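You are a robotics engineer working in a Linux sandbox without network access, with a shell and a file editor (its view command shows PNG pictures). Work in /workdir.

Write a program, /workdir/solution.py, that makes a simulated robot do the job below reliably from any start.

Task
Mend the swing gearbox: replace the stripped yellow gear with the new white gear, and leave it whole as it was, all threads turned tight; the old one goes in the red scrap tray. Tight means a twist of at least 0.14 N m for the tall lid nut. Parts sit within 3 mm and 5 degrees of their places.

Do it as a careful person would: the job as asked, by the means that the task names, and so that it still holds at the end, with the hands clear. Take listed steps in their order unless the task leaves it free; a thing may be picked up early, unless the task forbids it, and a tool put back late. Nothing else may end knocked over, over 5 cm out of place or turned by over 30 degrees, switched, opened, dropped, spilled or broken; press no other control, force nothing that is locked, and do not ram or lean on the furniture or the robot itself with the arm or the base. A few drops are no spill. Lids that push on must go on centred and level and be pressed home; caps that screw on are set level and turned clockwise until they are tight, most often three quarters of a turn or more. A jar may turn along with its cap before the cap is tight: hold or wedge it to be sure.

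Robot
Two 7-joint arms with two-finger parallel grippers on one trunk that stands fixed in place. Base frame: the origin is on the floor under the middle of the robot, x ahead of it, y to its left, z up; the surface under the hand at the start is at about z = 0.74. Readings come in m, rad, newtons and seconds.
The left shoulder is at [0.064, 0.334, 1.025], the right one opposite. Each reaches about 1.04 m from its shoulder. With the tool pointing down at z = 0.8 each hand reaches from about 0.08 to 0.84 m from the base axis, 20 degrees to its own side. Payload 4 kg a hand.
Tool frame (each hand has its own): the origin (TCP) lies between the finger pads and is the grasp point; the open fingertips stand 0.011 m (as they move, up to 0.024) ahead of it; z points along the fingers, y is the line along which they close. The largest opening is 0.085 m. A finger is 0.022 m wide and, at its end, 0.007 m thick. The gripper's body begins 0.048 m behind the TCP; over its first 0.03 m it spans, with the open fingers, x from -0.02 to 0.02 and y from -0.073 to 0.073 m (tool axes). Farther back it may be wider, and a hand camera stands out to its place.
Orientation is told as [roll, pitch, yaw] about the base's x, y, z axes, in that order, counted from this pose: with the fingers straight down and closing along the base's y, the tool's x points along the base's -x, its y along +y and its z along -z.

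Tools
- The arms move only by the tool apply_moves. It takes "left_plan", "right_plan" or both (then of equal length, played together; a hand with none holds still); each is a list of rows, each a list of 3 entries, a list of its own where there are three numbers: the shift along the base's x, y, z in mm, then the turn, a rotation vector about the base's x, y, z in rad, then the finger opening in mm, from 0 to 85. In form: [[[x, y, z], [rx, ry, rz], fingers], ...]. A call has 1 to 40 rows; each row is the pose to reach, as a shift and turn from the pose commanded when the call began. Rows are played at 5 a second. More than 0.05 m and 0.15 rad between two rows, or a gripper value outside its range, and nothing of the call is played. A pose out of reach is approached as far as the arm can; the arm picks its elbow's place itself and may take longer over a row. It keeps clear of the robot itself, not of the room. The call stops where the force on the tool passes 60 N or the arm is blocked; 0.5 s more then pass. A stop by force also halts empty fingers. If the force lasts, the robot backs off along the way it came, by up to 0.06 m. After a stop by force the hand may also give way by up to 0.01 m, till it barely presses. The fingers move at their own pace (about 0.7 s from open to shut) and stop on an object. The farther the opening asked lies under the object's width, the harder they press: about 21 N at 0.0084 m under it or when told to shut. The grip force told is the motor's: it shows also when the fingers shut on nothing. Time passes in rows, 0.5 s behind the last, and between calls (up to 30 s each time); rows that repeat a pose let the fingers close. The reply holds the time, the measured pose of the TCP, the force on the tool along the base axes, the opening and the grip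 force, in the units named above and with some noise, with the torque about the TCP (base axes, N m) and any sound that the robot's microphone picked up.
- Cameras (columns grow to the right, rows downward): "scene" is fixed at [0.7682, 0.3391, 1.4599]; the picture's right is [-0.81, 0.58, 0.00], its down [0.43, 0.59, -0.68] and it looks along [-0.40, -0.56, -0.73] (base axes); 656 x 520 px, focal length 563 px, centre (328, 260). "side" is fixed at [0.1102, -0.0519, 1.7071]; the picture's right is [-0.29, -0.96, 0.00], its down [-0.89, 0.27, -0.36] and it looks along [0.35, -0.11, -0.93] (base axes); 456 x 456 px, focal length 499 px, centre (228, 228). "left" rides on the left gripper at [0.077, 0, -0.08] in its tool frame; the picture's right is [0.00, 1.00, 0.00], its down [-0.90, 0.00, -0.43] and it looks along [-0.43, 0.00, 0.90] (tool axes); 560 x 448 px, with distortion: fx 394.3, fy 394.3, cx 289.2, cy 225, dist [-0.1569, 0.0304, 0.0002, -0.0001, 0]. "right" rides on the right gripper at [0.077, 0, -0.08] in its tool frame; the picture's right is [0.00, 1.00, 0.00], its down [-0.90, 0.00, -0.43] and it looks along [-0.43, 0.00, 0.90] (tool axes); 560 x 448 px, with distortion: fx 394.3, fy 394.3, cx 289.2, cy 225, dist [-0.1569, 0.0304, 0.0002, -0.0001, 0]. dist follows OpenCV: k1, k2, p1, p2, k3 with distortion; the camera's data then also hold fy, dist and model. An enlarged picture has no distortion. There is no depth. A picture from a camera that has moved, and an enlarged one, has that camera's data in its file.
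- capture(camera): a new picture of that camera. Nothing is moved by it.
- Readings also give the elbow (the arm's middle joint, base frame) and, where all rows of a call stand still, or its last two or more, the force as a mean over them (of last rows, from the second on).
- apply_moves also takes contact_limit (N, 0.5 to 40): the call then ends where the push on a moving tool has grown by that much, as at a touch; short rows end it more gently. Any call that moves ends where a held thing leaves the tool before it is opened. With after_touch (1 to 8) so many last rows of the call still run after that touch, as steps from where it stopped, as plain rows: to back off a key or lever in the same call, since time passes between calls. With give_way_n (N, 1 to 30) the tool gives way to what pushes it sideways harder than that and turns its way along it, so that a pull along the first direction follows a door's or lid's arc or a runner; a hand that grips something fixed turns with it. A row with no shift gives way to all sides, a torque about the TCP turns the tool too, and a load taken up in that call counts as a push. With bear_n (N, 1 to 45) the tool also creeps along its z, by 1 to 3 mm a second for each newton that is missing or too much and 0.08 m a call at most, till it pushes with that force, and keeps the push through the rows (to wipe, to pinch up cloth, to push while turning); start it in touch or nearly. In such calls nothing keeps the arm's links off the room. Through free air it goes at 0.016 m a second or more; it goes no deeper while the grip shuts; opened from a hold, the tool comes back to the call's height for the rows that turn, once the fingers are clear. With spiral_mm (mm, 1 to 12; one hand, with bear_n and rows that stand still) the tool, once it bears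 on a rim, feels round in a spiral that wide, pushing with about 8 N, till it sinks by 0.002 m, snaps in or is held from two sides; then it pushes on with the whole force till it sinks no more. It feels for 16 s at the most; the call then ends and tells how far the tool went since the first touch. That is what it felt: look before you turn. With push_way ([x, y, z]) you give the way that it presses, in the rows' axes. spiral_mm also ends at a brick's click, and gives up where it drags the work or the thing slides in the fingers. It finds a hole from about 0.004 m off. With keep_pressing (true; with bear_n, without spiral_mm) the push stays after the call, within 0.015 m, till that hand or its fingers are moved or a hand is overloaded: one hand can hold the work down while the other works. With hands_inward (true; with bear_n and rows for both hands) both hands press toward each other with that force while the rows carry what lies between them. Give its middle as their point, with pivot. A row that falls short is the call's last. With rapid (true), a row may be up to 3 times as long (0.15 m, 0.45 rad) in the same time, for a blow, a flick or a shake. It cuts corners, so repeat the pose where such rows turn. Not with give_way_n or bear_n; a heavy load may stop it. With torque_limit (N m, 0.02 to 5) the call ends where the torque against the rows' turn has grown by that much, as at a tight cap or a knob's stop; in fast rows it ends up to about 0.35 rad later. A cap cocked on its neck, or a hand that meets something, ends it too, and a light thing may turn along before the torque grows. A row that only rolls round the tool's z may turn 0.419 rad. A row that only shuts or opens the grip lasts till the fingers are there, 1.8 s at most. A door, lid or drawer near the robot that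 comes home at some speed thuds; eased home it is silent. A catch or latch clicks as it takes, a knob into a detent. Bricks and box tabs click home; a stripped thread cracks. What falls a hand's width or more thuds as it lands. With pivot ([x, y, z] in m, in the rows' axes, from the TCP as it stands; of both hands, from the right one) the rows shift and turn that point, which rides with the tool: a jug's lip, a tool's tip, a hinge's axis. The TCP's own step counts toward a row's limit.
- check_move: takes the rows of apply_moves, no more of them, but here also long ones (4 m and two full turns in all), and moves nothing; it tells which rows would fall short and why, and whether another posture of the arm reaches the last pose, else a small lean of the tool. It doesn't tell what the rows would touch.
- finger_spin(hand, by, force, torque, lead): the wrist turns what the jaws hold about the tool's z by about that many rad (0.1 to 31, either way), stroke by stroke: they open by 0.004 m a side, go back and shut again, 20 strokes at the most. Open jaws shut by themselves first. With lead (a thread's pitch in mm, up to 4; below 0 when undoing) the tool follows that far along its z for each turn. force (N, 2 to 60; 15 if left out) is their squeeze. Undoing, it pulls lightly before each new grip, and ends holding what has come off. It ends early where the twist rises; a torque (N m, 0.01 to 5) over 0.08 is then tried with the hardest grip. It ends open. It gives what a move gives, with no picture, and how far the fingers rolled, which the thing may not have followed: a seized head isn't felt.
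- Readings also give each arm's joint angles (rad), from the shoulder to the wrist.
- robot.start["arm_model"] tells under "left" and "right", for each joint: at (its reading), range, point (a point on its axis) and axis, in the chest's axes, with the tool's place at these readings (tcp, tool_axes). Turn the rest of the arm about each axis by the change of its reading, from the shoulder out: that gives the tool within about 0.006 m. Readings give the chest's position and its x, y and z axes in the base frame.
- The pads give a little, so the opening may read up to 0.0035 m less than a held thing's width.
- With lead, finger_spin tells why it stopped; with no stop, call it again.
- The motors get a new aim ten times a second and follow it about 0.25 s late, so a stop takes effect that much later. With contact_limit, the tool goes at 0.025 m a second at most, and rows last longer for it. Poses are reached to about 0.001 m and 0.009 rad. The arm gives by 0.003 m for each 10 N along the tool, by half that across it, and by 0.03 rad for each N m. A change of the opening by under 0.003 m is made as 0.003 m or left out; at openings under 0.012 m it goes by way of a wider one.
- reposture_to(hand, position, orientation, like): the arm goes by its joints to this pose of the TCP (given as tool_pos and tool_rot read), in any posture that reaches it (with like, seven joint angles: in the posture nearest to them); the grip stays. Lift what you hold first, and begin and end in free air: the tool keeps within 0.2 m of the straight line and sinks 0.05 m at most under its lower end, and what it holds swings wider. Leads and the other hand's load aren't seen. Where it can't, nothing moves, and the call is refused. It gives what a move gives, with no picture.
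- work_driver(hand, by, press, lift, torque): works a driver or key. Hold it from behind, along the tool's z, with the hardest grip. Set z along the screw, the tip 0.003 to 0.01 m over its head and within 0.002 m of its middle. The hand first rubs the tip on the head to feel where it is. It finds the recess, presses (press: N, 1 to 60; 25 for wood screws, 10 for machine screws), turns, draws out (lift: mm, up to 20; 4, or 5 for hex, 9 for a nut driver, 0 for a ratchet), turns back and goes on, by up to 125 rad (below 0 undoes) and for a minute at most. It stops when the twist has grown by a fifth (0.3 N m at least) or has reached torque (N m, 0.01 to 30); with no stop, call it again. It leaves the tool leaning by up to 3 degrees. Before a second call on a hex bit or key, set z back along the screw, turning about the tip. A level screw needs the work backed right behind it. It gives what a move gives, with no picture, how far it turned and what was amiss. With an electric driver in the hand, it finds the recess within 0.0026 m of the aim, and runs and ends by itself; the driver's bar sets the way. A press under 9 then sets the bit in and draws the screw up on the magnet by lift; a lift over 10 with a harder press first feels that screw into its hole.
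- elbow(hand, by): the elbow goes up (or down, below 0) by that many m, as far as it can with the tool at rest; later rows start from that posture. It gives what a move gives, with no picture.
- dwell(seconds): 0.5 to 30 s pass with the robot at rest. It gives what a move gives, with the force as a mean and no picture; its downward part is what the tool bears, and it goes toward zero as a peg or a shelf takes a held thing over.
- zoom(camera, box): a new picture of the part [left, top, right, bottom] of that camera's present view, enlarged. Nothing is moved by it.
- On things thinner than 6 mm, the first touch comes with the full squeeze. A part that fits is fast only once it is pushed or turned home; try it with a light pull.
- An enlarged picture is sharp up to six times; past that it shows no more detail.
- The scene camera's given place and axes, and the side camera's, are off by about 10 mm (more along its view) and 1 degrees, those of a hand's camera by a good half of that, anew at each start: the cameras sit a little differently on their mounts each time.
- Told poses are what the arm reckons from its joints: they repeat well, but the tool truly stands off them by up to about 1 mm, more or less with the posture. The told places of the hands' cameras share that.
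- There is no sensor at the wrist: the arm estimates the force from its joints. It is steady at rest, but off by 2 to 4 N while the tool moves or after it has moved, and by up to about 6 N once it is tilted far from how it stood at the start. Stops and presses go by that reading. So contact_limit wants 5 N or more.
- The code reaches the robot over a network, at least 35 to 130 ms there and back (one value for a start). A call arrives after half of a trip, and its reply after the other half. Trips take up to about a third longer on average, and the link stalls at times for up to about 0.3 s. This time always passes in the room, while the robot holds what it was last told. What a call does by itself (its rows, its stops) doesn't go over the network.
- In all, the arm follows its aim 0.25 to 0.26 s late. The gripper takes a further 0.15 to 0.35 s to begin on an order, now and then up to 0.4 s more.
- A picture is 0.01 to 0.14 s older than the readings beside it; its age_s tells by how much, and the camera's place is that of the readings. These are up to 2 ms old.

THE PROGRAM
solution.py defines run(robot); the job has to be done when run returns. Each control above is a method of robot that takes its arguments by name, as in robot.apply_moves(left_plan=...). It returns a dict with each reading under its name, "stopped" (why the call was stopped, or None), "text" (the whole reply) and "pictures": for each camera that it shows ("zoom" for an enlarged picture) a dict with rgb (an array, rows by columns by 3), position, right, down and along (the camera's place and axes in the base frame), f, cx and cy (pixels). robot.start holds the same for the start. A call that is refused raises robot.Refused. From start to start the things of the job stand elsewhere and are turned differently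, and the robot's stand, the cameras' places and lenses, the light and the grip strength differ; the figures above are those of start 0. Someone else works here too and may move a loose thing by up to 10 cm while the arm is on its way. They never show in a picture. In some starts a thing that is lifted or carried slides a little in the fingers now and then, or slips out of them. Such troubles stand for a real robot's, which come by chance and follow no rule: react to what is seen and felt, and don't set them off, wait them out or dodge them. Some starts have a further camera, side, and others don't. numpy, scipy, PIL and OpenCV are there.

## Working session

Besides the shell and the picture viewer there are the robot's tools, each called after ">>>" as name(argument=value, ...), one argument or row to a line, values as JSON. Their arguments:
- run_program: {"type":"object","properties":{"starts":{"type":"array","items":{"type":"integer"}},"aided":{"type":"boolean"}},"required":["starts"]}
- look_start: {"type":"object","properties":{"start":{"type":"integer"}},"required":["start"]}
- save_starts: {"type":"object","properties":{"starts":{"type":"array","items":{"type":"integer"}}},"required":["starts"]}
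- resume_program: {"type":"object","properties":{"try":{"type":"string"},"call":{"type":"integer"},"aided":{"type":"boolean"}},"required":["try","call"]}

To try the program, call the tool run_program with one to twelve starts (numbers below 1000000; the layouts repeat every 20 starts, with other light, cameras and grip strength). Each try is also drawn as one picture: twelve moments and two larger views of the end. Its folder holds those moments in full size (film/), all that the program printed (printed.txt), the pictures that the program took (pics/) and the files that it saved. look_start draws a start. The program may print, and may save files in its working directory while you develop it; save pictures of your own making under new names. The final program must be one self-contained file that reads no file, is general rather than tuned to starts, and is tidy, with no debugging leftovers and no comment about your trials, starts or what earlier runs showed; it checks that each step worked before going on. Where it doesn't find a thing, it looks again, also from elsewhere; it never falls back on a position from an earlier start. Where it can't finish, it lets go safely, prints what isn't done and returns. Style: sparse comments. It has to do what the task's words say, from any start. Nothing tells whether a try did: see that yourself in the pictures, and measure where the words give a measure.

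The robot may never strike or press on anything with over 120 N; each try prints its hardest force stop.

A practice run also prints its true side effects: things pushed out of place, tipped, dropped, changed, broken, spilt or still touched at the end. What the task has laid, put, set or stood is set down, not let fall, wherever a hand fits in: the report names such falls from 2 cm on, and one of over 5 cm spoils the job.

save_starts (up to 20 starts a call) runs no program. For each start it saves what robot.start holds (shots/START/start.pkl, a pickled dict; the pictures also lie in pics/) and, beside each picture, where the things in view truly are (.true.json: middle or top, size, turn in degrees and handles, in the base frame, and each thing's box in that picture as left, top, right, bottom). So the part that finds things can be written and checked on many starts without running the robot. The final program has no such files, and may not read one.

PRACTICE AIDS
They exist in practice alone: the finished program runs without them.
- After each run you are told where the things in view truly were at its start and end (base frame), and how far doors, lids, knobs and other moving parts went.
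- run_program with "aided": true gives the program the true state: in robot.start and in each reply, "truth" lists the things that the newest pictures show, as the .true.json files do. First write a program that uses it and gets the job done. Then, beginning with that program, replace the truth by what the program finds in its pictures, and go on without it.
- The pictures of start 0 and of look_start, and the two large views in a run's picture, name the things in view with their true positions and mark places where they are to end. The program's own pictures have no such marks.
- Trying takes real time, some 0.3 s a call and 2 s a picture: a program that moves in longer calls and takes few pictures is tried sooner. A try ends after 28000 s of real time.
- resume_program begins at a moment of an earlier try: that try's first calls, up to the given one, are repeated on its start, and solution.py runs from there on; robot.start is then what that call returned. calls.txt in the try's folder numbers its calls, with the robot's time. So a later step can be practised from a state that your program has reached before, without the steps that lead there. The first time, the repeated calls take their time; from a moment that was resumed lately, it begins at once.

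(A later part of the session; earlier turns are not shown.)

```bash
cd /workdir; cat src/d_hand.py; cat src/z_dev.py
```

```text
# ---------------------------------------------------------------- the arm

CAMERA, SIGHT = np.array([-77.0, 0.0, 80.0]), np.array([0.43, 0.0, -0.903])
SHOULDER = np.array([64.0, -334.0, 1025.0])
LOWEST_YAW = 0.45
INWARD_POSTURE = [1.2, 0.25, 0.8, 1.7, 0.15, 1.45, -2.0]


class Dropped(Exception):
    """The part has left the fingers."""


def viewpoint(point, yaw, tilt, distance, roll=0.0):
    """The pose of the hand from which its camera looks straight at a point."""
    T = spun(yaw) @ pose(turn=[0, tilt, 0]) @ pose(turn=[roll, 0, 0])
    return placed(T, point - mapped(T, CAMERA + SIGHT * distance))


def wrist_yaw(T):
    """The heading as an angle within the wrist's range."""
    return (heading(T) - LOWEST_YAW) % (2 * PI) + LOWEST_YAW


class Hand:
    """The right gripper. Its frame is the tool's, turned so that z points up when the fingers point down."""

    def __init__(self, robot):
        self.robot, self.fix, self.mounts, self.opening, self.held = robot, np.eye(4), [], 85.0, None
        self.note(robot.start)
        self.aim = self.pose

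    def note(self, reply):
        self.pose = pose(np.array(reply['right_tool_pos']) * 1000, Rotation.from_euler('xyz', reply['right_tool_rot']).as_rotvec())
        self.width = reply['right_grip_width'] * 1000
        self.wrist = reply['right_joint angles'][6]
        self.elbow = np.array(reply['right_elbow']) * 1000
        self.text = reply['text']
        self.stopped = reply['stopped'] or ('out of reach' if 'out of reach' in self.text else '')

    def elbow_strays(self):
        """Tells whether the elbow has drifted outward. It swings out by itself as the hand turns anticlockwise."""
        inward = np.cross(UP, mapped(self.pose, UP * 290) - SHOULDER)
        return (self.elbow - SHOULDER) @ inward / np.linalg.norm(inward) < 45 * (2.8 - wrist_yaw(self.pose))

    def path(self, targets, step):
        poses, A, middle = [], self.aim, self.wrist + 3.3
        yaw = middle + wrap(heading(A) - middle)
        for B in targets:
            a = np.r_[A[:3, 3], yaw, rotvec(spun(-yaw) @ A)]
            yaw = yaw + wrap(heading(B) - yaw) if abs(wrap(heading(B) - yaw)) < 0.1 else wrist_yaw(B)
            b = np.r_[B[:3, 3], yaw, rotvec(spun(-yaw) @ B)]
            count = int(max(gap(A, B) / step, (abs(b[3] - a[3]) + np.linalg.norm((b - a)[4:])) / 0.148)) + 1
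            poses += [pose(x[:3], UP * x[3]) @ pose(turn=x[4:]) for x in np.linspace(a, b, count + 1)[1:]]
            A = B
        return poses

    def rows(self, poses):
        rows, turn = [], np.zeros(3)
        for T in poses:
            short = rotvec(T @ inverse(self.aim))
            long = short * (1 - 2 * PI / (np.linalg.norm(short) + 1e-12))
            turn = min(short, long, key=lambda way: np.linalg.norm(way - turn))
            rows.append([(T - self.aim)[:3, 3].tolist(), turn.tolist(), float(self.opening)])
        return rows

    def move(self, *targets, step=40, rest=0, **options):
        """Go through the targets in rows of `step` mm; tells whether nothing stopped the hand."""
        poses = self.path(targets, step)
        poses += poses[-1:] * rest
        for first in range(0, len(poses), 40):
            start, played = self.aim, poses[first:first + 40]
            self.note(self.robot.apply_moves(right_plan=self.rows(played), **options))
            self.aim = self.pose if self.stopped or 'bear_n' in options else played[-1]
            if 'as was asked' in self.stopped and 'contact_limit' in options:
                way = (played[-1] - start)[:3, 3]
                share = (self.pose - start)[:3, 3] @ way / (way @ way + 1e-9)
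                self.aim = placed(min(played, key=lambda T: gap(T, self.pose)), start[:3, 3] + share * way)
            if self.held and self.width < self.held.width - 5:
                raise Dropped()
            if self.stopped:
                return False
        return True

    def fingers(self, opening):
        self.opening = opening
        self.move(self.aim, rest=1)

    def press(self, force, spiral):
        self.move(self.aim, rest=2, bear_n=force, spiral_mm=spiral)

    def twist(self, torque):
        """Turn on clockwise what is between the fingers; tells whether it took that torque."""
        self.note(self.robot.finger_spin(hand='right', by=5.0, force=20, torque=torque, lead=PITCH))
        self.aim, self.opening = self.pose, self.width
        return 'torque' in self.stopped

    def reposture(self, T):
        orientation = Rotation.from_matrix(T[:3, :3]).as_euler('xyz').tolist()
        self.note(self.robot.reposture_to(hand='right', position=(T[:3, 3] / 1000).tolist(), orientation=orientation,
                                          like=INWARD_POSTURE))
        self.aim = self.pose

    def view(self, reply):
        picture = next(iter(reply['pictures'].values()))
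        told = told_camera(picture)
        if 'zoom' not in reply['pictures']:
            self.mounts.append(inverse(self.pose) @ told)
            self.pose = told @ inverse(np.mean(self.mounts, axis=0))
        return View(picture, self.fix, [(finger_mask(self.width), self.pose)])

    def look(self, *points, margin=22):
        """A picture, and an enlarged one of the given points."""
        wide = self.view(self.robot.capture(camera='right'))
        lag = inverse(self.aim) @ self.pose
        self.aim = self.aim @ pose(0.5 * lag[:3, 3], 0.3 * rotvec(lag))
        if not points:
            return [wide]
        uv, size = wide.project(np.array(points)), np.array(wide.rgb.shape[1::-1])
        half = size * np.clip(((np.ptp(uv, axis=0) / 2 + margin * wide.scale(points[0])) / size).max(), 0.1, 0.45)
        centre = np.clip((uv.min(0) + uv.max(0)) / 2, half, size - half)
        box = np.r_[centre - half, centre + half].astype(int).tolist()
        return [wide, self.view(self.robot.zoom(camera='right', box=box))]


def park_left_arm(robot):
    shift = np.array([280.0, 500.0, 1130.0]) - np.array(robot.start['left_tool_pos']) * 1000
    steps = np.linspace(0, shift, int(np.linalg.norm(shift) / 45) + 2)[1:]
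    robot.apply_moves(left_plan=[[step.tolist(), [0, 0, 0], 85] for step in steps])



# ======== development only ========
import pickle, time, traceback
np.set_printoptions(precision=2, suppress=True, linewidth=200)
_LOG = open('log.txt', 'w'); _S = dict(t=0., ey=0., truth={}, views=[], job=None, n=0)
def log(*a): print('%6.1f #%d' % (_S['t'], _S['n']), *a, file=_LOG, flush=True)
def fmt(T): return 'None' if T is None else '%s r%s' % (T[:3, 3].round(2), np.r_[rotvec(spun(-heading(T)) @ T)[:2], heading(T)].round(3).tolist())
def _swivel(rep):
    T = pose(np.array(rep['right_tool_pos']) * 1000, Rotation.from_euler('xyz', rep['right_tool_rot']).as_rotvec())
    inward = np.cross(UP, mapped(T, UP * 290) - SHOULDER)
    return (np.array(rep['right_elbow']) * 1000 - SHOULDER) @ inward / np.linalg.norm(inward) - 45 * (2.8 - wrist_yaw(T))
class _Robot:
    def __init__(s, r): s._r = r; s.start = r.start; s.Refused = r.Refused
    def __getattr__(s, name):
        f = getattr(s._r, name)
        def call(**kw):
            rep = f(**kw); _S['n'] += 1
            if 'time_s' in rep: _S['t'] = rep['time_s']
            for t in rep.get('truth', []):
                if 'centre' not in t: continue
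                new = (tuple(t['centre']), t.get('yaw'), t.get('tilt')); old = _S['truth'].setdefault(t['name'], [])
                if new not in old[-(3 if 'nut' in t['name'] else 1):]:
                    if 'shorts' not in t['name']: log('        TRUE', t['name'], *new)
                    old.append(new)
            if 'right_tool_pos' in rep:
                _S['ey'] = min(_S['ey'], rep['right_elbow'][1])
                extra = [l.replace('the force on the tool changed by as much as was asked; the commanded pose now', 'TOUCH')[:170] for l in rep['text'].split('\n') if l and not l.startswith(('left_', 'right_', 'chest', 'time_s', 'right joints'))]
                opt = {k: v for k, v in kw.items() if 'plan' not in k and k not in ('position', 'orientation', 'like', 'hand')}
                log('    ', name[:6], len(kw.get('right_plan', [])), opt or '', np.array(rep['right_tool_pos']) * 1000, np.array(rep['right_tool_rot']).tolist(),
                    'F', np.array(rep['right_contact_force']), 'Tz', rep['right_wrist_torque'][2], 'w%.1f g%.0f ey%.2f sw%.0f q7 %.2f' % (rep['right_grip_width'] * 1000, rep['right_grip_force'], rep['right_elbow'][1], _swivel(rep), rep['right_joint angles'][6]), *extra)
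            elif name == 'check_move': log('    ', rep['text'])
            return rep
        return call
def _wrap(cls, name, show):
    f = getattr(cls, name)
    def g(self, *a, **k):
        pre = show(self, a, None, True)
        if pre: log(name, pre)
        r = f(self, *a, **k)
        post = show(self, a, r, False)
        if post: log('  ->', name, post)
        return r
    setattr(cls, name, g)
for _n in ('take', 'put', 'seek', 'find_support', 'unscrew', 'screw', 'lower'):
    _wrap(Job, _n, lambda s, a, r, pre: a[0].name if pre else '%s %s %s' % (a[0].name, r, fmt(a[0].pose)))
_wrap(Job, 'track', lambda s, a, r, pre: None if pre else '%s %s %s' % (a[0].name, r, fmt(a[0].pose)))
_wrap(Job, 'sight', lambda s, a, r, pre: None if pre else '%s %s local %s' % (a[0].name, r, fmt(a[0].local)))
_wrap(Job, 'sight_held', lambda s, a, r, pre: '%s was %s' % (a[0].name, fmt(a[0].local)) if pre else '%s %s local %s' % (a[0].name, r, fmt(a[0].local)))
_names = {id(v): k for k, v in globals().items() if isinstance(v, Shape)}
_fit = fit
def fit(shape, start, views, *a, **k):
    m = _fit(shape, start, views, *a, **k)
    if not _S.get('quiet'): log('       fit', _names.get(id(shape)), '%.2f' % m.score, 'moved', (m.pose - start)[:3, 3])
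    return m
def _quiet(name):
    f = globals()[name]
    def g(*a, **k):
        _S['quiet'] = True; t = time.process_time(); m = f(*a, **k); _S['quiet'] = False
        log('  ', name, '%.2f' % m.score, fmt(m.pose), '%.1fs' % (time.process_time() - t)); return m
    globals()[name] = g
for _n in ('find_gearbox', 'find_oblong', 'calibrate', 'find_part'): _quiet(_n)
_view = Hand.view
def _viewlog(self, reply):
    v = _view(self, reply); job = _S['job']
    pic = dict(next(iter(reply['pictures'].values()))); pic['rgb'] = cv2.imencode('.png', np.asarray(pic['rgb']))[1]
    _S['views'].append(dict(n=_S['n'], t=_S['t'], pic=pic, hand=self.pose, aim=self.aim, w=self.width, fix=self.fix, held=self.held and self.held.name,
                            things=[(t.name, _names[id(t.shape)], t.pose) for t in job.things if t.local is not None], truth=reply.get('truth')))
    if 'zoom' not in reply['pictures']: log('      look', len(_S['views']) - 1, 'pose-aim', (self.pose - self.aim)[:3, 3], (rotvec(self.pose @ inverse(self.aim)) * 1000).round())
    return v
Hand.view = _viewlog
_init = Job.__init__
def _jinit(self, robot): _S['job'] = self; _init(self, robot)
Job.__init__ = _jinit
_run = run
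def run(robot):
    try: _run(_Robot(robot))
    except BaseException: log(traceback.format_exc()); print(traceback.format_exc()[-600:])
    finally:
        print('t=%.0f elbow %.2f calls %d' % (_S['t'], _S['ey'], _S['n'])); pickle.dump(_S['views'], open('views.pkl', 'wb'))
```

```bash
cd /workdir; cat src/e_job.py
```

```text
# ---------------------------------------------------------------- the job

SURVEY = [(390, -300), (390, -130), (390, 40)]
WIDER_SURVEY = [(300, -220), (500, -220), (500, 0), (300, 0), (390, 170)]
ROUND_GEARBOX = [(PI / 2, 0, 180, 0), (PI / 2, 0.35, 190, 0), (PI / 2 + 0.6, 0, 200, 0.3),
                 (PI, 0, 200, 0), (3 * PI / 2, 0, 200, 0), (PI + 0.6, 0.35, 260, 0)]
CRUISE = TABLE + 134
HOME = pose((400, -130, 1030), UP * PI / 2)
SEEN = 0.32
STROKE = (0.9, 5.9)


class Job:
    def __init__(self, robot):
        self.hand = Hand(robot)
        self.table = Thing('table', Shape([block(-2000, 2000, -2000, 2000, -100, 0, 'mask')]))
        self.table.is_at(pose(UP * TABLE))
        self.gearbox, self.board, self.tray = Thing('gearbox', GEARBOX), Thing('board', BOARD), Thing('tray', TRAY)
        self.knob = Part('knob', KNOB, blue, (0, 0, 35), 19.7, 34)
        self.nuts = [Part('lid nut', NUT, yellow, (0, 0, 54), 19.8, 31) for _ in STUDS]
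        self.lid = Part('lid', LID, white, (0, -7, 34), 45.9, 58, 2 * PI, PI / 2)
        self.spring = Part('spring', SPRING, white, (0, 0, 25), 14.0, 25)
        self.old, self.new = (Part(name, GEAR, tint, (0, 0, 33), 14.8, 19.5, TOOTH, PI / 2, [(0.62, 17)])
                              for name, tint in (('old gear', yellow), ('new gear', white)))
        self.fitted = [self.knob, *self.nuts, self.lid, self.spring, self.old]
        self.things = [self.gearbox, self.board, self.tray, self.new, *self.fitted]

    def others(self, *things):
        return [(other.shape, other.pose) for other in self.things if other not in things and other.local is not None]

    # ---- getting about

    def travel(self, target):
        """Go to a pose over the work, by way of a height that clears everything."""
        hand = self.hand
        if hand.elbow_strays() and gap(hand.aim, target) > 60 and self.cruise(HOME):
            hand.reposture(HOME)
        return self.cruise(target)

    def cruise(self, target):
        hand, here = self.hand, self.hand.aim
        height = CRUISE + (hand.held.hold[2] + 2 if hand.held else 24)
        above = [raised(T, max(0, height - T[2, 3])) for T in (here, target)]
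        if np.hypot(*(target - here)[:2, 3]) < 4 and abs(wrap(heading(target) - heading(here))) < 0.1:
            arrived = hand.move(target, step=5, rest=1, contact_limit=10)
        elif gap(above[1], target) < 1:
            arrived = hand.move(*above, rest=2)
        else:
            arrived = hand.move(*above) and hand.move(target, step=5, rest=1, contact_limit=10)
        if not arrived:
            hand.move(raised(hand.aim, 25), rest=2)
        return arrived

    def look_at(self, point, yaw=PI / 2, tilt=0.2, distance=280, roll=0.0, zoom=False):
        self.travel(viewpoint(np.asarray(point, float), yaw, tilt, distance, roll))
        return self.hand.look(*[point] * zoom, margin=42)

    def clearance(self, room, T, others):
        points, back = mapped(T, room.points), inverse(T)
        return min(min(shape.distance(mapped(inverse(P), points)), room.distance(mapped(back @ P, shape.points)))
                   for shape, P in others + [(self.table.shape, self.table.pose)])

    def roomy(self, poses, part, yaw):
        """Of these poses of the hand, the one nearest to a heading that leaves room round the gripper."""
        room, others = gripper(part.opening), self.others(part)
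        poses = sorted((T for T in poses if 0.8 < wrist_yaw(T) < 6.4), key=lambda T: abs(wrist_yaw(T) - yaw))
        return max(poses, key=lambda T: min(self.clearance(room, T, others), 1.5 if part.place else 5))

    # ---- finding

    def survey(self, places):
        return [self.look_at((x, y, TABLE), PI / 2, 0.35, 440)[0] for x, y in places]

    def find_everything(self):
        self.hand.reposture(viewpoint(np.r_[SURVEY[0], TABLE], PI / 2, 0.35, 440))
        views = self.survey(SURVEY)
        rough = find_gearbox(views)
        if rough.score < 0.5:
            views += self.survey(WIDER_SURVEY)
            rough = find_gearbox(views)
        if rough.score < 0.3:
            raise Trouble('the gearbox was not found')
        rough = pose([*rough.pose[:2, 3], TABLE]) @ spun(heading(rough.pose))
        close = [self.look_at(mapped(rough, [0, -7, 90]), *way)[0] for way in ROUND_GEARBOX]
        match = calibrate(close + views[1:2], rough)
        if match.score < 0.5:
            raise Trouble('the gearbox could not be measured')
        self.hand.fix = close[0].fix
        for view in views:
            view.fix = self.hand.fix
        self.gearbox.is_at(match.pose)
        self.table.is_at(pose(UP * match.pose[2, 3]))
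        self.assign_seats()
        self.find_support(self.tray, views)
        self.find_support(self.board, views)
        self.seek(self.new, views)

    def assign_seats(self):
        seats = [(self.knob, 0, 99, SHAFT_TOP, PI), (self.lid, 0, 58, SHAFT_TOP, PI / 2),
                 (self.spring, 0, 72, SHAFT_TOP, PI / 2), (self.old, 0, 52, SHAFT_TOP, PI / 2)]
        for part, y, z, top, yaw in seats + [(nut, y, 62, STUD_TOP, PI) for nut, y in zip(self.nuts, STUDS)]:
            part.seat = part.place = Place(self.gearbox, pose([0, y, z]), top - z, yaw + heading(self.gearbox.pose))
            part.support, part.local = self.gearbox, part.seat.local

    def find_support(self, thing, views=()):
        """Find the tray or the board, or the gearbox anew."""
        for places in ([] if views else SURVEY), WIDER_SURVEY:
            views = [*views, *self.survey(places)]
            others = self.others(thing, *(part for part in self.things if part.support is thing))
            if thing is self.gearbox:
                match = best(follow(GEARBOX, thing.pose, [view], self.others(thing), 120) for view in views)
            else:
                match = find_oblong(thing.shape, views, (95, 255) if thing is self.tray else (15, 95), others)
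            if match.pose is None:
                continue
            T = pose([*match.pose[:2, 3], self.table.pose[2, 3]]) @ spun(heading(match.pose))
            close = self.look_at(T[:3, 3], PI if thing is self.tray else PI / 2, 0.05, 270)
            T, score = follow(thing.shape, T, close, others, 10)
            if thing is self.board:
                close += self.look_at(T[:3, 3], PI / 2, 0.6, 270)
                T, _ = best(fit(PEGS, T @ spun(turn), close, [1, 1, 1, 1e-3, 1e-3, 0.02], (2, 1.2, 0.8, 0.5), others)
                            for turn in (0, PI))
            if score > 0.25:
                return thing.is_at(T)
        raise Trouble(f'the {thing.name} was not found')

    def seek(self, part, views=()):
        """Find a loose part: first where it last was, then all over the table."""
        last = None if part.local is None else part.middle
        part.support = part.local = part.place = None
        surfaces = self.table.pose[2, 3] + np.array([0, BOARD_TOP])
        for places in None, SURVEY, WIDER_SURVEY:
            views = self.survey(places) if places else views or self.look_at((*last[:2], TABLE), distance=330)
            for point in [p for p in spots(views, part.tint, 16, TABLE + 15, self.others(self.board, self.tray)) if p[0] < 600][:5]:
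                self.travel(viewpoint(np.clip(point, (280, -340, TABLE), (460, 120, TABLE)), PI / 2, 0.35, 440))
                match = find_part(part, point, self.hand.look(point, margin=42)[1:], surfaces, self.others())
                if match.score > SEEN:
                    point = mapped(match.pose, UP * part.height / 2)
                    close = [self.look_at(point, PI / 2, np.interp(point[1], [-200, 150], [0.3, 0.0]) + tilt, 260, np.clip((350 - point[0]) / 300, 0, 0.4), zoom=True)[1] for tilt in (0.25, -0.25)]
                    match = find_part(part, point, close, surfaces, self.others())
                if match.score > SEEN:
                    return part.lay(self.table, match.pose)
        raise Trouble(f'the {part.name} was not found')

    def track(self, support, views):
        """Bring the pose of a support up to date; tells whether it stood about where it was believed."""
        if support is self.table:
            return True
        before = support.pose
        T, score = follow(support.shape, before, views, self.others(support), 15)
        if support is self.board:
            pegs = fit(PEGS, T, views, [0.6, 0.6, 0.1, 1e-4, 1e-4, 0.005], (1, 0.6, 0.4), self.others(support))
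            T = pegs.pose
        if score < 0.22:
            self.find_support(support)
            return False
        support.is_at(T)
        return gap(before, T) < 4

    def sight(self, part, views):
        """Measure a part where it is believed to stand; tells whether it is there."""
        play = 0.7 if part.place and part.place.post and part is not self.spring else 2.0
        slant = 0.02 if lean(part.pose) > 0.05 else 1e-3
        turns = part.turns if part is self.old else [0.0]
        match = best(fit(part.shape, part.pose @ spun(wrap(turn, part.period)), views,
                         [play, play, 0.2, slant, slant, part.spin_slack], (reach, 0.6, 0.4), self.others(part))
                     for turn in turns for reach in (1, 2.5))
        if match.score > SEEN:
            part.is_at(match.pose)
        return match.score > SEEN

    def sight_held(self, part, views):
        """Measure how the part sits between the pads, where it may have slid and swung."""
        axes, others = inverse(part.local) @ pose(-UP * 15), self.others(part)
        firm = best(fit(part.shape, part.pose, views, [1, 0.3, 0.15, 0.003, 0.003, part.spin_slack], (reach, 0.6, 0.4), others, axes) for reach in (1, 2.5))
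        part.is_at(firm.pose)
        return firm.score

    # ---- handling

    def grasp_pose(self, part):
        turns = part.flat + np.arange(0, 2 * PI - 0.01, min(part.period, PI))
        yaw = part.place.yaw if part.place else PI / 2
        return self.roomy([part.pose @ pose(part.hold) @ spun(turn) for turn in turns], part, yaw)

    def take(self, part):
        hand = self.hand
        for _ in range(5):
            post = part.place.post if part.place else 0
            hover = pose(UP * (max(post, part.height) + 38 - part.hold[2]))
            hand.opening = part.opening + 12
            arrived = self.travel(self.grasp_pose(part) @ hover)
            views = hand.look(part.middle, margin=12 + part.width * 0.8)
            if not self.track(part.support, views):
                continue
            if not self.sight(part, views):
                self.seek(part)
            elif arrived and self.grip(part, self.grasp_pose(part), hover):
                return
        raise Trouble(f'the {part.name} could not be taken')

    def grip(self, part, grasp, hover):
        hand = self.hand
        hand.opening = part.opening
        if part in self.nuts and part.place is part.seat:
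            grasp = placed(spun(STROKE[0]), grasp[:3, 3])
        hand.move(grasp @ hover, rest=1)
        hand.move(grasp, step=4, contact_limit=7)
        if gap(hand.pose, grasp) < 2.5:
            hand.fingers(part.width - 9)
            if abs(hand.width - part.width) < 2:
                if part in self.nuts and part.place is part.seat:
                    self.unscrew(part)
                if self.draw_off(part):
                    return True
            hand.held = None
            hand.fingers(part.opening)
        hand.move(hand.aim @ hover, step=10)
        return False

    def draw_off(self, part):
        hand, place = self.hand, part.place
        part.lay(hand, part.pose)
        hand.held, part.place = part, None
        if hand.move(raised(hand.aim, (place.post if place else 0) + 14), step=4, contact_limit=14):
            return True
        raise Trouble(f'the {part.name} is stuck')

    def stroke(self, nut, start, end, squeeze, **options):
        """Turn a nut from one heading of the hand to another, following its thread."""
        hand = self.hand
        grasp = mapped(nut.pose, nut.hold)
        if hand.opening > nut.width:
            hand.move(pose(grasp) @ spun(start))
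            hand.fingers(nut.width - squeeze)
        rise = (end - start) * LEAD
        nut.is_at(raised(nut.pose, rise))
        return hand.move(pose(grasp + UP * rise) @ spun(end), **options)

    def unscrew(self, nut):
        hand = self.hand
        for count in range(12):
            self.stroke(nut, *STROKE, 9)
            if count >= 5:
                turned = hand.aim
                free = hand.move(raised(turned, 5), step=1, contact_limit=6)
                if free:
                    return nut.is_at(raised(nut.pose, 5))
                hand.move(turned, step=2)
            hand.fingers(nut.opening)
        raise Trouble('a lid nut would not come off')

    def screw(self, nut):
        hand = self.hand
        axis = pose(nut.pose[:3, 3])
        turns = np.arange(0, wrist_yaw(hand.aim) - STROKE[0], 0.14)[1:]
        hand.move(*(raised(axis @ spun(-turn) @ inverse(axis) @ hand.aim, -turn * LEAD) for turn in turns))
        nut.local = raised(nut.seat.local, THREAD - turns[-1] * LEAD)
        for _ in range(5):
            hand.fingers(nut.opening)
            self.stroke(nut, STROKE[1], STROKE[0] + 0.3, 4.5)
        nut.local, tight = nut.seat.local, 0
        for _ in range(4):
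            hand.fingers(nut.opening)
            hand.move(pose(mapped(nut.pose, nut.hold)) @ spun(3.5))
            tight = tight + 1 if hand.twist(0.2) else 0
            if tight == 2:
                return True
        return False

    def placing_pose(self, part, place):
        seat = place.support.pose @ place.local
        turns = np.arange(0, 2 * PI - 0.01, part.period)
        return self.roomy([seat @ spun(turn) @ inverse(part.local) for turn in turns], part, place.yaw)

    def put(self, part, place):
        hand, hover = self.hand, place.post + 14
        for _ in range(6):
            part.place = place
            arrived = self.travel(raised(self.placing_pose(part, place), hover))
            seat = place.support.pose @ place.local
            views = hand.look(part.middle, mapped(seat, UP * place.post), margin=8 + part.width * 0.8)
            self.sight_held(part, views)
            if self.track(place.support, views) and arrived and self.lower(part, place):
                break
        else:
            raise Trouble(f'the {part.name} would not go in its place')
        hand.held = None
        part.support, part.local = place.support, place.local @ spun(heading(inverse(seat) @ part.pose))
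        done = self.screw(part) if part in self.nuts and place is part.seat else True
        hand.fingers(part.opening)
        top = place.support.pose[2, 3] + place.local[2, 3] + max(place.post, part.height)
        hand.move(raised(hand.aim, top + 38 - hand.aim[2, 3]), step=10, rest=2)
        views = hand.look(part.middle, margin=12 + part.width * 0.8)
        self.track(place.support, views)
        return self.sight(part, views) and done

    def lower(self, part, place):
        """Lower the held part over its post, feeling for the hole if need be; tells whether it is down."""
        hand, target = self.hand, self.placing_pose(part, place)
        fitting = place is part.seat
        depth = THREAD if fitting and part in self.nuts else 0.0
        hand.move(raised(target, place.post + 8), step=5, rest=1)
        hand.move(raised(target, place.post + 6), raised(target, depth - 1.5), step=2, contact_limit=6)
        if fitting and part is self.knob:
            hand.press(15, 3)
        elif place.post and hand.pose[2, 3] > target[2, 3] + depth + 1.5:
            hand.press(8, 3)
        if hand.pose[2, 3] < target[2, 3] + depth + 1.5:
            return True
        hand.move(raised(hand.aim, target[2, 3] + place.post + 14 - hand.aim[2, 3]), step=4, contact_limit=14)
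        return False

    def shift(self, part, place):
        for _ in range(4):
            try:
                self.take(part)
                if self.put(part, place):
                    return
            except Dropped:
                self.hand.held = None
                self.hand.opening = 60
                self.seek(part)
        raise Trouble(f'the {part.name} could not be put in its place')

    def free_spot(self, part):
        """A place on the table that is clear of everything else, near the gearbox."""
        others = self.others(part)
        places = [self.gearbox.pose[:3, 3] + radius * level(PI + turn)
                  for radius in (100, 125) for turn in np.arange(-1.2, 1.3, 0.2)]
        place = max(places, key=lambda place: min(shape.distance(mapped(inverse(T), [place + UP * 3])) for shape, T in others))
        return Place(self.table, pose([*place[:2], 0]), 0, PI / 2)

    def peg(self, index):
        return Place(self.board, pose([*PEG_PLACES[index], BOARD_TOP]), PEG_TOP - BOARD_TOP, PI / 2)

    def mend(self):
        self.find_everything()
        if lean(self.new.pose) > 0.1 or BOARD.distance(mapped(inverse(self.board.pose), [self.new.middle])) < 35:
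            self.shift(self.new, self.free_spot(self.new))
        turn = PI * round(wrap(heading(self.gearbox.pose) - heading(self.board.pose)) / PI)
        parking = {self.knob: self.peg(2), self.nuts[0]: self.peg(0), self.nuts[1]: self.peg(1),
                   self.lid: Place(self.board, pose([0, 0, BOARD_TOP]) @ spun(turn), 0, PI / 2), self.spring: self.peg(3),
                   self.old: Place(self.tray, pose([0, 0, 4] + inverse(self.tray.pose)[:3, 1] * 20), 0, PI)}
        for part in self.fitted[:-1]:
            self.shift(part, parking[part])
        self.take(self.old)
        self.new.seat = self.old.seat._replace(local=self.old.seat.local @ spun(heading(inverse(self.gearbox.pose) @ self.old.pose)))
        self.put(self.old, parking[self.old])
        for part in self.new, self.spring, self.lid, *self.nuts, self.knob:
            self.shift(part, part.seat)
        self.hand.opening = 85
        self.look_at(self.gearbox.pose[:3, 3], distance=400)


def run(robot):
    park_left_arm(robot)
    job = Job(robot)
    try:
        job.mend()
        print('The gearbox is mended.')
    except Trouble as trouble:
        print(f'Not done: {trouble}.')
```

```bash
cd /workdir; cat dev/drops.py dev/t17.py dev/ds.py dev/lg.sh dev/vw.py dev/x_drop.py; ls runs
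```

```text
import sys,glob,re; sys.path.insert(0,'/workdir/dev')
from vw import *
KEY={'new white gear':'new','stripped yellow gear':'old','gearbox lid':'lid','tall lid nut':'nut','blue swing knob':'knob','clutch spring':'spring'}
def cases(g):
    """yields run, kind, centre, tilt, wide views, zoom views, fixed things, other centres"""
    for f in sorted(glob.glob('/workdir/runs/026_*/index.pkl')):
        run=f.split('/')[-2]; V=views(g,run); I=pickle.load(open(f,'rb'))
        wide=[mk(g,V[i]) for t,k,i in I if k=='survey']
        fixed=[(g[s],T) for n,s,T in V[-1]['things'] if n in('gearbox','board','tray')]
        Z={}
        for t,k,i in I:
            if k=='zoom': Z.setdefault((t['name'],tuple(t['centre']),t['tilt']),[]).append(i)
        for (name,c,tilt),idx in Z.items():
            yield run[9:],KEY[name],np.array(c)*1000,tilt,wide,[mk(g,V[i]) for i in idx],fixed,[(KEY[k[0]],np.array(k[1])*1000) for k in Z if k[1]!=c]
    for run,n0,kind,pt,tilt in (('027_start49',207,'spring',(381,-107,754),90),('027_start50',247,'spring',(365,-156,754),0),('027_start55',108,'nut',(378,27,760),81)):
        V=views(g,run); W=[d for d in V if d['n']>=n0]; c=np.array(pt,float)
        vs=[mk(g,d) for d in W[:40]]
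        yield run[9:],kind,c,tilt,[v for v in vs if v.focal<450][:8],[v for v in vs if v.focal>450 and v.inside(v.project(c[None]))[0]][:3],bodies(g,W[0]),[]
import sys,time; sys.path.insert(0,'/workdir/dev')
from drops import *
g=load(('a_core','b_models','c_find')); ims=[]; rng=np.random.default_rng(0)
P={'new':g['gear']('n',g['white']),'old':g['gear']('o',g['yellow']),'nut':g['nut'](),'knob':g['knob'](),'lid':g['lid'](),'spring':g['spring']()}
table=(g['Shape']([g['block'](-2000,2000,-2000,2000,-100,0,'mask')]),g['pose']((0,0,740)))
kinds=sys.argv[1].split(','); out=[]
for run,kind,c,tilt,wide,zoom,fixed,oth in cases(g):
    if kind not in kinds or not zoom: continue
    p=P[kind]; others=fixed+[table]; t=time.time()
    if len(sys.argv)>2 and run not in sys.argv[2].split(','): continue
    if len(zoom)==3 and int(run)<40: first,pair=zoom[:1],zoom[1:]
    else: first,pair=zoom[:1],zoom[:2]
    m1=g['find_part'](p,c+np.r_[rng.normal(size=2)*p.size/5,0],first,others)
    m=g['find_part'](p,c+np.r_[rng.normal(size=2)*2,0],pair,others)
    mid=lambda m: g['mapped'](m.pose,[0,0,p.height/2])
    print('%s %s t%d: one %.2f t%.0f %s | two %.2f t%.0f %s %.0fs'%(run,kind,tilt,m1.score,np.degrees(g['lean'](m1.pose)),(mid(m1)-c).round(),m.score,np.degrees(g['lean'](m.pose)),(mid(m)-c).round(1),time.time()-t),flush=True)
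    out.append((run,kind,c,tilt,m.pose,others))
    if tilt>5 or m.score<0.45:
        for v in pair:
            im=draw(v,[(p.outline(m.pose),m.pose)],2,others,240); cv2.putText(im,f'{run} t{tilt} {m.score:.2f}',(2,14),0,.5,(0,255,0),1); ims.append(im)
sheet(ims,8,1920,'/tmp/m_%s.png'%kinds[0])
import pickle,glob,sys,numpy as np
from PIL import Image
np.set_printoptions(precision=3,suppress=True,linewidth=170)
def load(names=('a_core','b_models')):
    g={}
    src=''.join(open(f'/workdir/src/{n}.py').read()+'\n' for n in names)
    import types; m=types.ModuleType('sol'); sys.modules['sol']=m
    open('/tmp/sol_cat.py','w').write(src)
    exec(compile(src,'/tmp/sol_cat.py','exec'),m.__dict__); return m.__dict__
def sets(pat='02[123]_*'):
    for f in sorted(glob.glob(f'/workdir/runs/{pat}/cal.pkl')):
        D,T=pickle.load(open(f,'rb')); yield f.split('/')[-2],D,T
def toolT(d):
    T=np.eye(4); T[:3,:3]=d['R']; T[:3,3]=d['p']*1000; return T
def draw(v,bodies,scale=2,others=(),crop=None):
    import cv2
    im=cv2.resize(v.rgb.astype(np.uint8),None,fx=scale,fy=scale,interpolation=cv2.INTER_CUBIC); al=[]
    for shape,T in bodies:
        pts,uv,n=v.edges(shape,T,others)
        if not len(uv): continue
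        al.append(uv)
        span=max(2,0.4*v.scale(T[:3,3])); o,c=v.nearest_edges(uv,n,span)
        for p,oo,cc in zip(uv,o,c):
            cv2.circle(im,tuple(int(round(c)) for c in (p+.5)*scale-.5),1,(0,255,0) if abs(oo)<.4*span and cc>8 else (255,0,255),-1)
    if crop and al:
        uv=np.vstack(al)*scale; c=(uv.min(0)+uv.max(0))/2; h=max((uv.max(0)-uv.min(0)).max()/2+20,40)
        M=np.array([[crop/2/h,0,crop/2-c[0]*crop/2/h],[0,crop/2/h,crop/2-c[1]*crop/2/h]])
        im=cv2.warpAffine(im,M,(crop,crop),flags=cv2.INTER_AREA)
    return im
def sheet(ims,cols,width=1700,out='/tmp/m.png'):
    h=max(i.shape[0] for i in ims); w=max(i.shape[1] for i in ims); rows=-(-len(ims)//cols)
    M=np.zeros((rows*h,cols*w,3),np.uint8)
    for k,i in enumerate(ims): M[k//cols*h:k//cols*h+i.shape[0],k%cols*w:k%cols*w+i.shape[1]]=i
    I=Image.fromarray(M)
    if I.width>width: I=I.resize((width,I.height*width//I.width),Image.LANCZOS)
    I.save(out)
def dims_fit(g,make,d0,dsig,cases,spans=(0.6,0.5,0.4,0.4)):
    """cases: list of (pose, slack, views, others[, mountslack]); joint GN over dims with per-case nuisance (Schur)"""
    d=np.array(d0,float); pose,mapped,inverse=g['pose'],g['mapped'],g['inverse']
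    nud=[pose(s[:3],s[3:]) for s in np.eye(6)*1e-4]
    for reach in spans:
        sh=make(d); alt=[make(d+np.eye(len(d))[i]*1e-4) for i in range(len(d))]
        A=np.diag(np.array(dsig,float)**-2); b=(np.array(d0)-d)/np.array(dsig)**2; sc=[]
        for c in cases:
            ms=c.get('mount')
            m=g['fit'](sh,c['pose'],c['views'],c['slack'],(reach*1.5,reach),c.get('others',()),mount_slack=ms); T=m.pose; sc.append(m.score); c['fit']=T
            sp=np.r_[c['slack'],() if ms is None else ms]; n=len(sp)
            dx=inverse(c['pose'])@T; x=np.r_[dx[:3,3],g['rotvec'](dx),np.zeros(n-6)]
            H=np.zeros((n+len(d),)*2); H[:n,:n]=np.diag(sp**-2.); r=np.zeros(n+len(d)); r[:n]=-x/sp**2
            for v in c['views']:
                idx=sh.seen_from(mapped(inverse(T),v.eye)); idx=idx[v.clear(mapped(T,sh.points[idx]),c.get('others',()))]
                if len(idx)<8: continue
                pts,uv,nr=v.edges(sh,T,c.get('others',()))
                span=max(2,reach*v.scale(mapped(T,pts.mean(0)))); o,con=v.nearest_edges(uv,nr,span)
                w=np.clip((con-3)/10,0,1)/(1+(o/(.35*span))**2)**2*40/len(pts)/(.15*span)**2
                ch=inverse(v.camera)@T
                U=[v.pixels(mapped(ch@N,pts)) for N in nud]+[v.pixels(mapped(inverse(N)@ch,pts)) for N in nud[:n-6]]+[v.pixels(mapped(ch,a.points[idx])) if len(a.points)==len(sh.points) else uv for a in alt]
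                J=np.array([((u-uv)*nr).sum(1) for u in U])/1e-4
                H+=(J*w)@J.T; r+=(J*w)@o
            K=H[n:,:n]@np.linalg.inv(H[:n,:n]); A+=H[n:,n:]-K@H[:n,n:]; b+=r[n:]-K@r[:n]
        d+=np.linalg.solve(A,b)
    return d,np.sqrt(np.diag(np.linalg.inv(A))),np.array(sc)
def handT(d): return toolT(d)@np.diag([-1.,1,-1,1])
#!/bin/bash
# lg.sh run from to [exclude]
f=/workdir/runs/$1/log.txt
awk -v a=${2:-0} -v b=${3:-99999} '{n=$2; sub("#","",n); if (n+0>=a && n+0<=b) print}' $f | grep -v "${4:-zzzz}" | sed -E 's/ +/ /g; s/apply_ //; s/contact_limit/cl/; s/^ ?[0-9.]+ #/#/; s/stopped in row ([0-9]+) \(right hand\):/STOP\1/; s/TOUCH lies.*got/TOUCH/; s/; the commanded pose is now the measured one//; s/ ey-?[0-9.]+//; s/ q7 -?[0-9.]+//; s/\[ /[/g' | cut -c1-${W:-200}
import sys,pickle,cv2,numpy as np
sys.path.insert(0,'/workdir/dev')
from ds import *
def views(g,run):
    V=pickle.load(open(f'/workdir/runs/{run}/views.pkl','rb'))
    return V
def mk(g,d):
    pic=dict(d['pic']); pic['rgb']=cv2.imdecode(pic['rgb'],cv2.IMREAD_UNCHANGED)
    return g['View'](pic,d['fix'],[(g['finger_mask'](d['w']),d['hand'])])
def bodies(g,d,skip=()): return [(g[s],T) for n,s,T in d['things'] if n not in skip]
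if __name__=='__main__':
    g=load(); ims=[]; raw='-r' in sys.argv
    for a in sys.argv[1:]:
        if a=='-r': continue
        run,idx=a.split(':'); V=views(g,run)
        for i in idx.split(','):
            d=V[int(i)]; v=mk(g,d); B=bodies(g,d)
            im=draw(v,[] if raw else B,1,B); im=cv2.resize(im,(560,448))
            cv2.putText(im,f'{run} {i} #{d["n"]} {d["held"]}',(5,15),0,0.5,(255,255,0),1); ims.append(im)
    sheet(ims,3)

# ---- dataset of dropped parts
_rng = np.random.default_rng()
def _truth(reply): return {(t['name'], i): t for i, t in enumerate(reply.get('truth', [])) if 'centre' in t}
def _drop(job, part, place):
    hand = job.hand
    target = raised(job.placing_pose(part, place), place.post + 14)
    height = CRUISE + part.hold[2] + 2
    above = [raised(T, max(0, height - T[2, 3])) for T in (hand.aim, target)]
    poses = hand.path(above + [target], 25)
    k = _rng.integers(1, len(poses) - 1)
    first = max(0, k - 30)
    if first: hand.move(poses[first - 1], step=25)
    rows = hand.rows(poses[first:k + 3])
    for r in rows[k - first:]: r[2] = part.width + 6
    hand.held = None; hand.opening = part.width + 6
    hand.note(hand.robot.apply_moves(right_plan=rows)); hand.aim = hand.pose
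    log('DROP', part.name, 'from', hand.pose[:3, 3])
    part.support = part.local = None
    hand.robot.dwell(seconds=2)
def _shots(job, name):
    hand = job.hand
    out = []
    def grab(tag, point, tilt, distance, yaw=PI / 2, zoom=True):
        job.travel(viewpoint(np.asarray(point, float), yaw, tilt, distance))
        vs = hand.look(*[point] * zoom, margin=70 if name == 'gearbox lid' else 42)
        out.append((tag, len(_S['views']) - 1)); return vs
    return out, grab
def _mend(job):
    hand = job.hand
    job.find_everything()
    robot = hand.robot
    if _rng.random() < 0.34:
        for k, (yaw, roll) in enumerate([(PI / 2 + 0.95, 0.7), (PI + 0.95, 0.0), (3 * PI / 2 + 0.95, -0.7)]):
            hand.opening = 30
            job.travel(pose((420, -60, 980)) @ spun(yaw) @ pose(turn=(roll, 0, 0)))
            rep = robot.zoom(camera='scene', box=[170, 0, 450, 222])
            pickle.dump((rep['pictures'], hand.pose), open('grip%d.pkl' % k, 'wb'))
        job.travel(pose((400, -60, 980)) @ spun(PI / 2))
    for T in (pose((300, -150, 770)) @ spun(PI / 2) @ pose(turn=(0, 0.8, 0)), pose((240, 50, 770)) @ spun(PI) @ pose(turn=(0, 0.8, 0))):
        log('CHECK', robot.check_move(right_plan=hand.rows(hand.path([raised(T, 140), T], 100))))
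    parking = {job.knob: job.peg(2), job.nuts[0]: job.peg(0), job.nuts[1]: job.peg(1),
               job.lid: Place(job.board, pose([0, 0, BOARD_TOP]), 0, PI / 2), job.spring: job.peg(3),
               job.old: Place(job.tray, pose(UP * 4), 0, PI), job.new: job.old.seat}
    index = []
    for part in job.fitted + [job.new]:
        try:
            job.take(part); _drop(job, part, parking[part])
        except Dropped:
            log('NATURAL DROP', part.name); hand.held = None; part.support = part.local = None
        except Trouble as t:
            log('TROUBLE', t); break
        hand.opening = 85
        here = hand.pose[:3, 3]
        job.look_at((here[0], here[1], TABLE), PI / 2, np.interp(here[1], [-200, 150], [0.35, 0.0]), 400)
        index.append((part.name, 'after', len(_S['views']) - 1))
    seen = {}
    for yaw, places in ((PI / 2, SURVEY), (PI, [(400, 40), (400, -150), (400, -300)])):
        for x, y in places:
            job.look_at((x, y, TABLE), yaw, np.interp(y, [-200, 150], [0.35, 0.0]) if yaw < 3 else 0.2, 440)
            index.append((None, 'survey', len(_S['views']) - 1))
            for t in _S['views'][-1]['truth'] or []:
                if 'centre' in t and any(w in t['name'] for w in ('white gear', 'yellow gear', 'lid', 'knob', 'spring')) and 'goal' not in t['name']:
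                    seen[(t['name'], tuple(np.round(t['centre'], 2)))] = t
    for (name, _), t in seen.items():
        c = np.array(t['centre']) * 1000
        log('RESTS', name, c, t.get('yaw'), t.get('tilt'))
        if not (200 < c[0] < 600 and -450 < c[1] < 260 and c[2] > 730): continue
        base = np.interp(c[1], [-200, 150], [0.3, -0.05])
        for tilt, distance in ((base, 400), (base + 0.25, 270), (base - 0.25, 270)):
            job.travel(viewpoint(c, PI / 2, tilt, distance))
            hand.look(c, margin=75 if name == 'gearbox lid' else 42)
            index.append((t, 'zoom', len(_S['views']) - 1))
    pickle.dump(index, open('index.pkl', 'wb'))
Job.mend = _mend
002_start0
003_start0
004_start0
005_start0
006_start0
007_start0
008_start0
009_start0
010_start0
011_start0
012_start0
013_start0
014_start0
015_start0
016_start0
017_start0
018_start1
018_start7
019_start7
020_start7
021_start4
021_start5
022_start20
022_start21
022_start22
022_start23
022_start26
022_start27
022_start28
022_start29
022_start30
023_start31
023_start32
023_start33
023_start34
023_start35
023_start36
023_start37
023_start38
023_start39
024_start0
025_start0
025_start1
025_start10
025_start18
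025_start4
025_start8
026_start11
026_start12
026_start13
026_start14
026_start15
026_start16
026_start2
026_start3
026_start5
026_start6
026_start7
026_start9
027_start40
027_start41
027_start45
027_start46
027_start47
027_start48
027_start49
027_start50
027_start51
027_start52
027_start53
027_start55
028_start47
```

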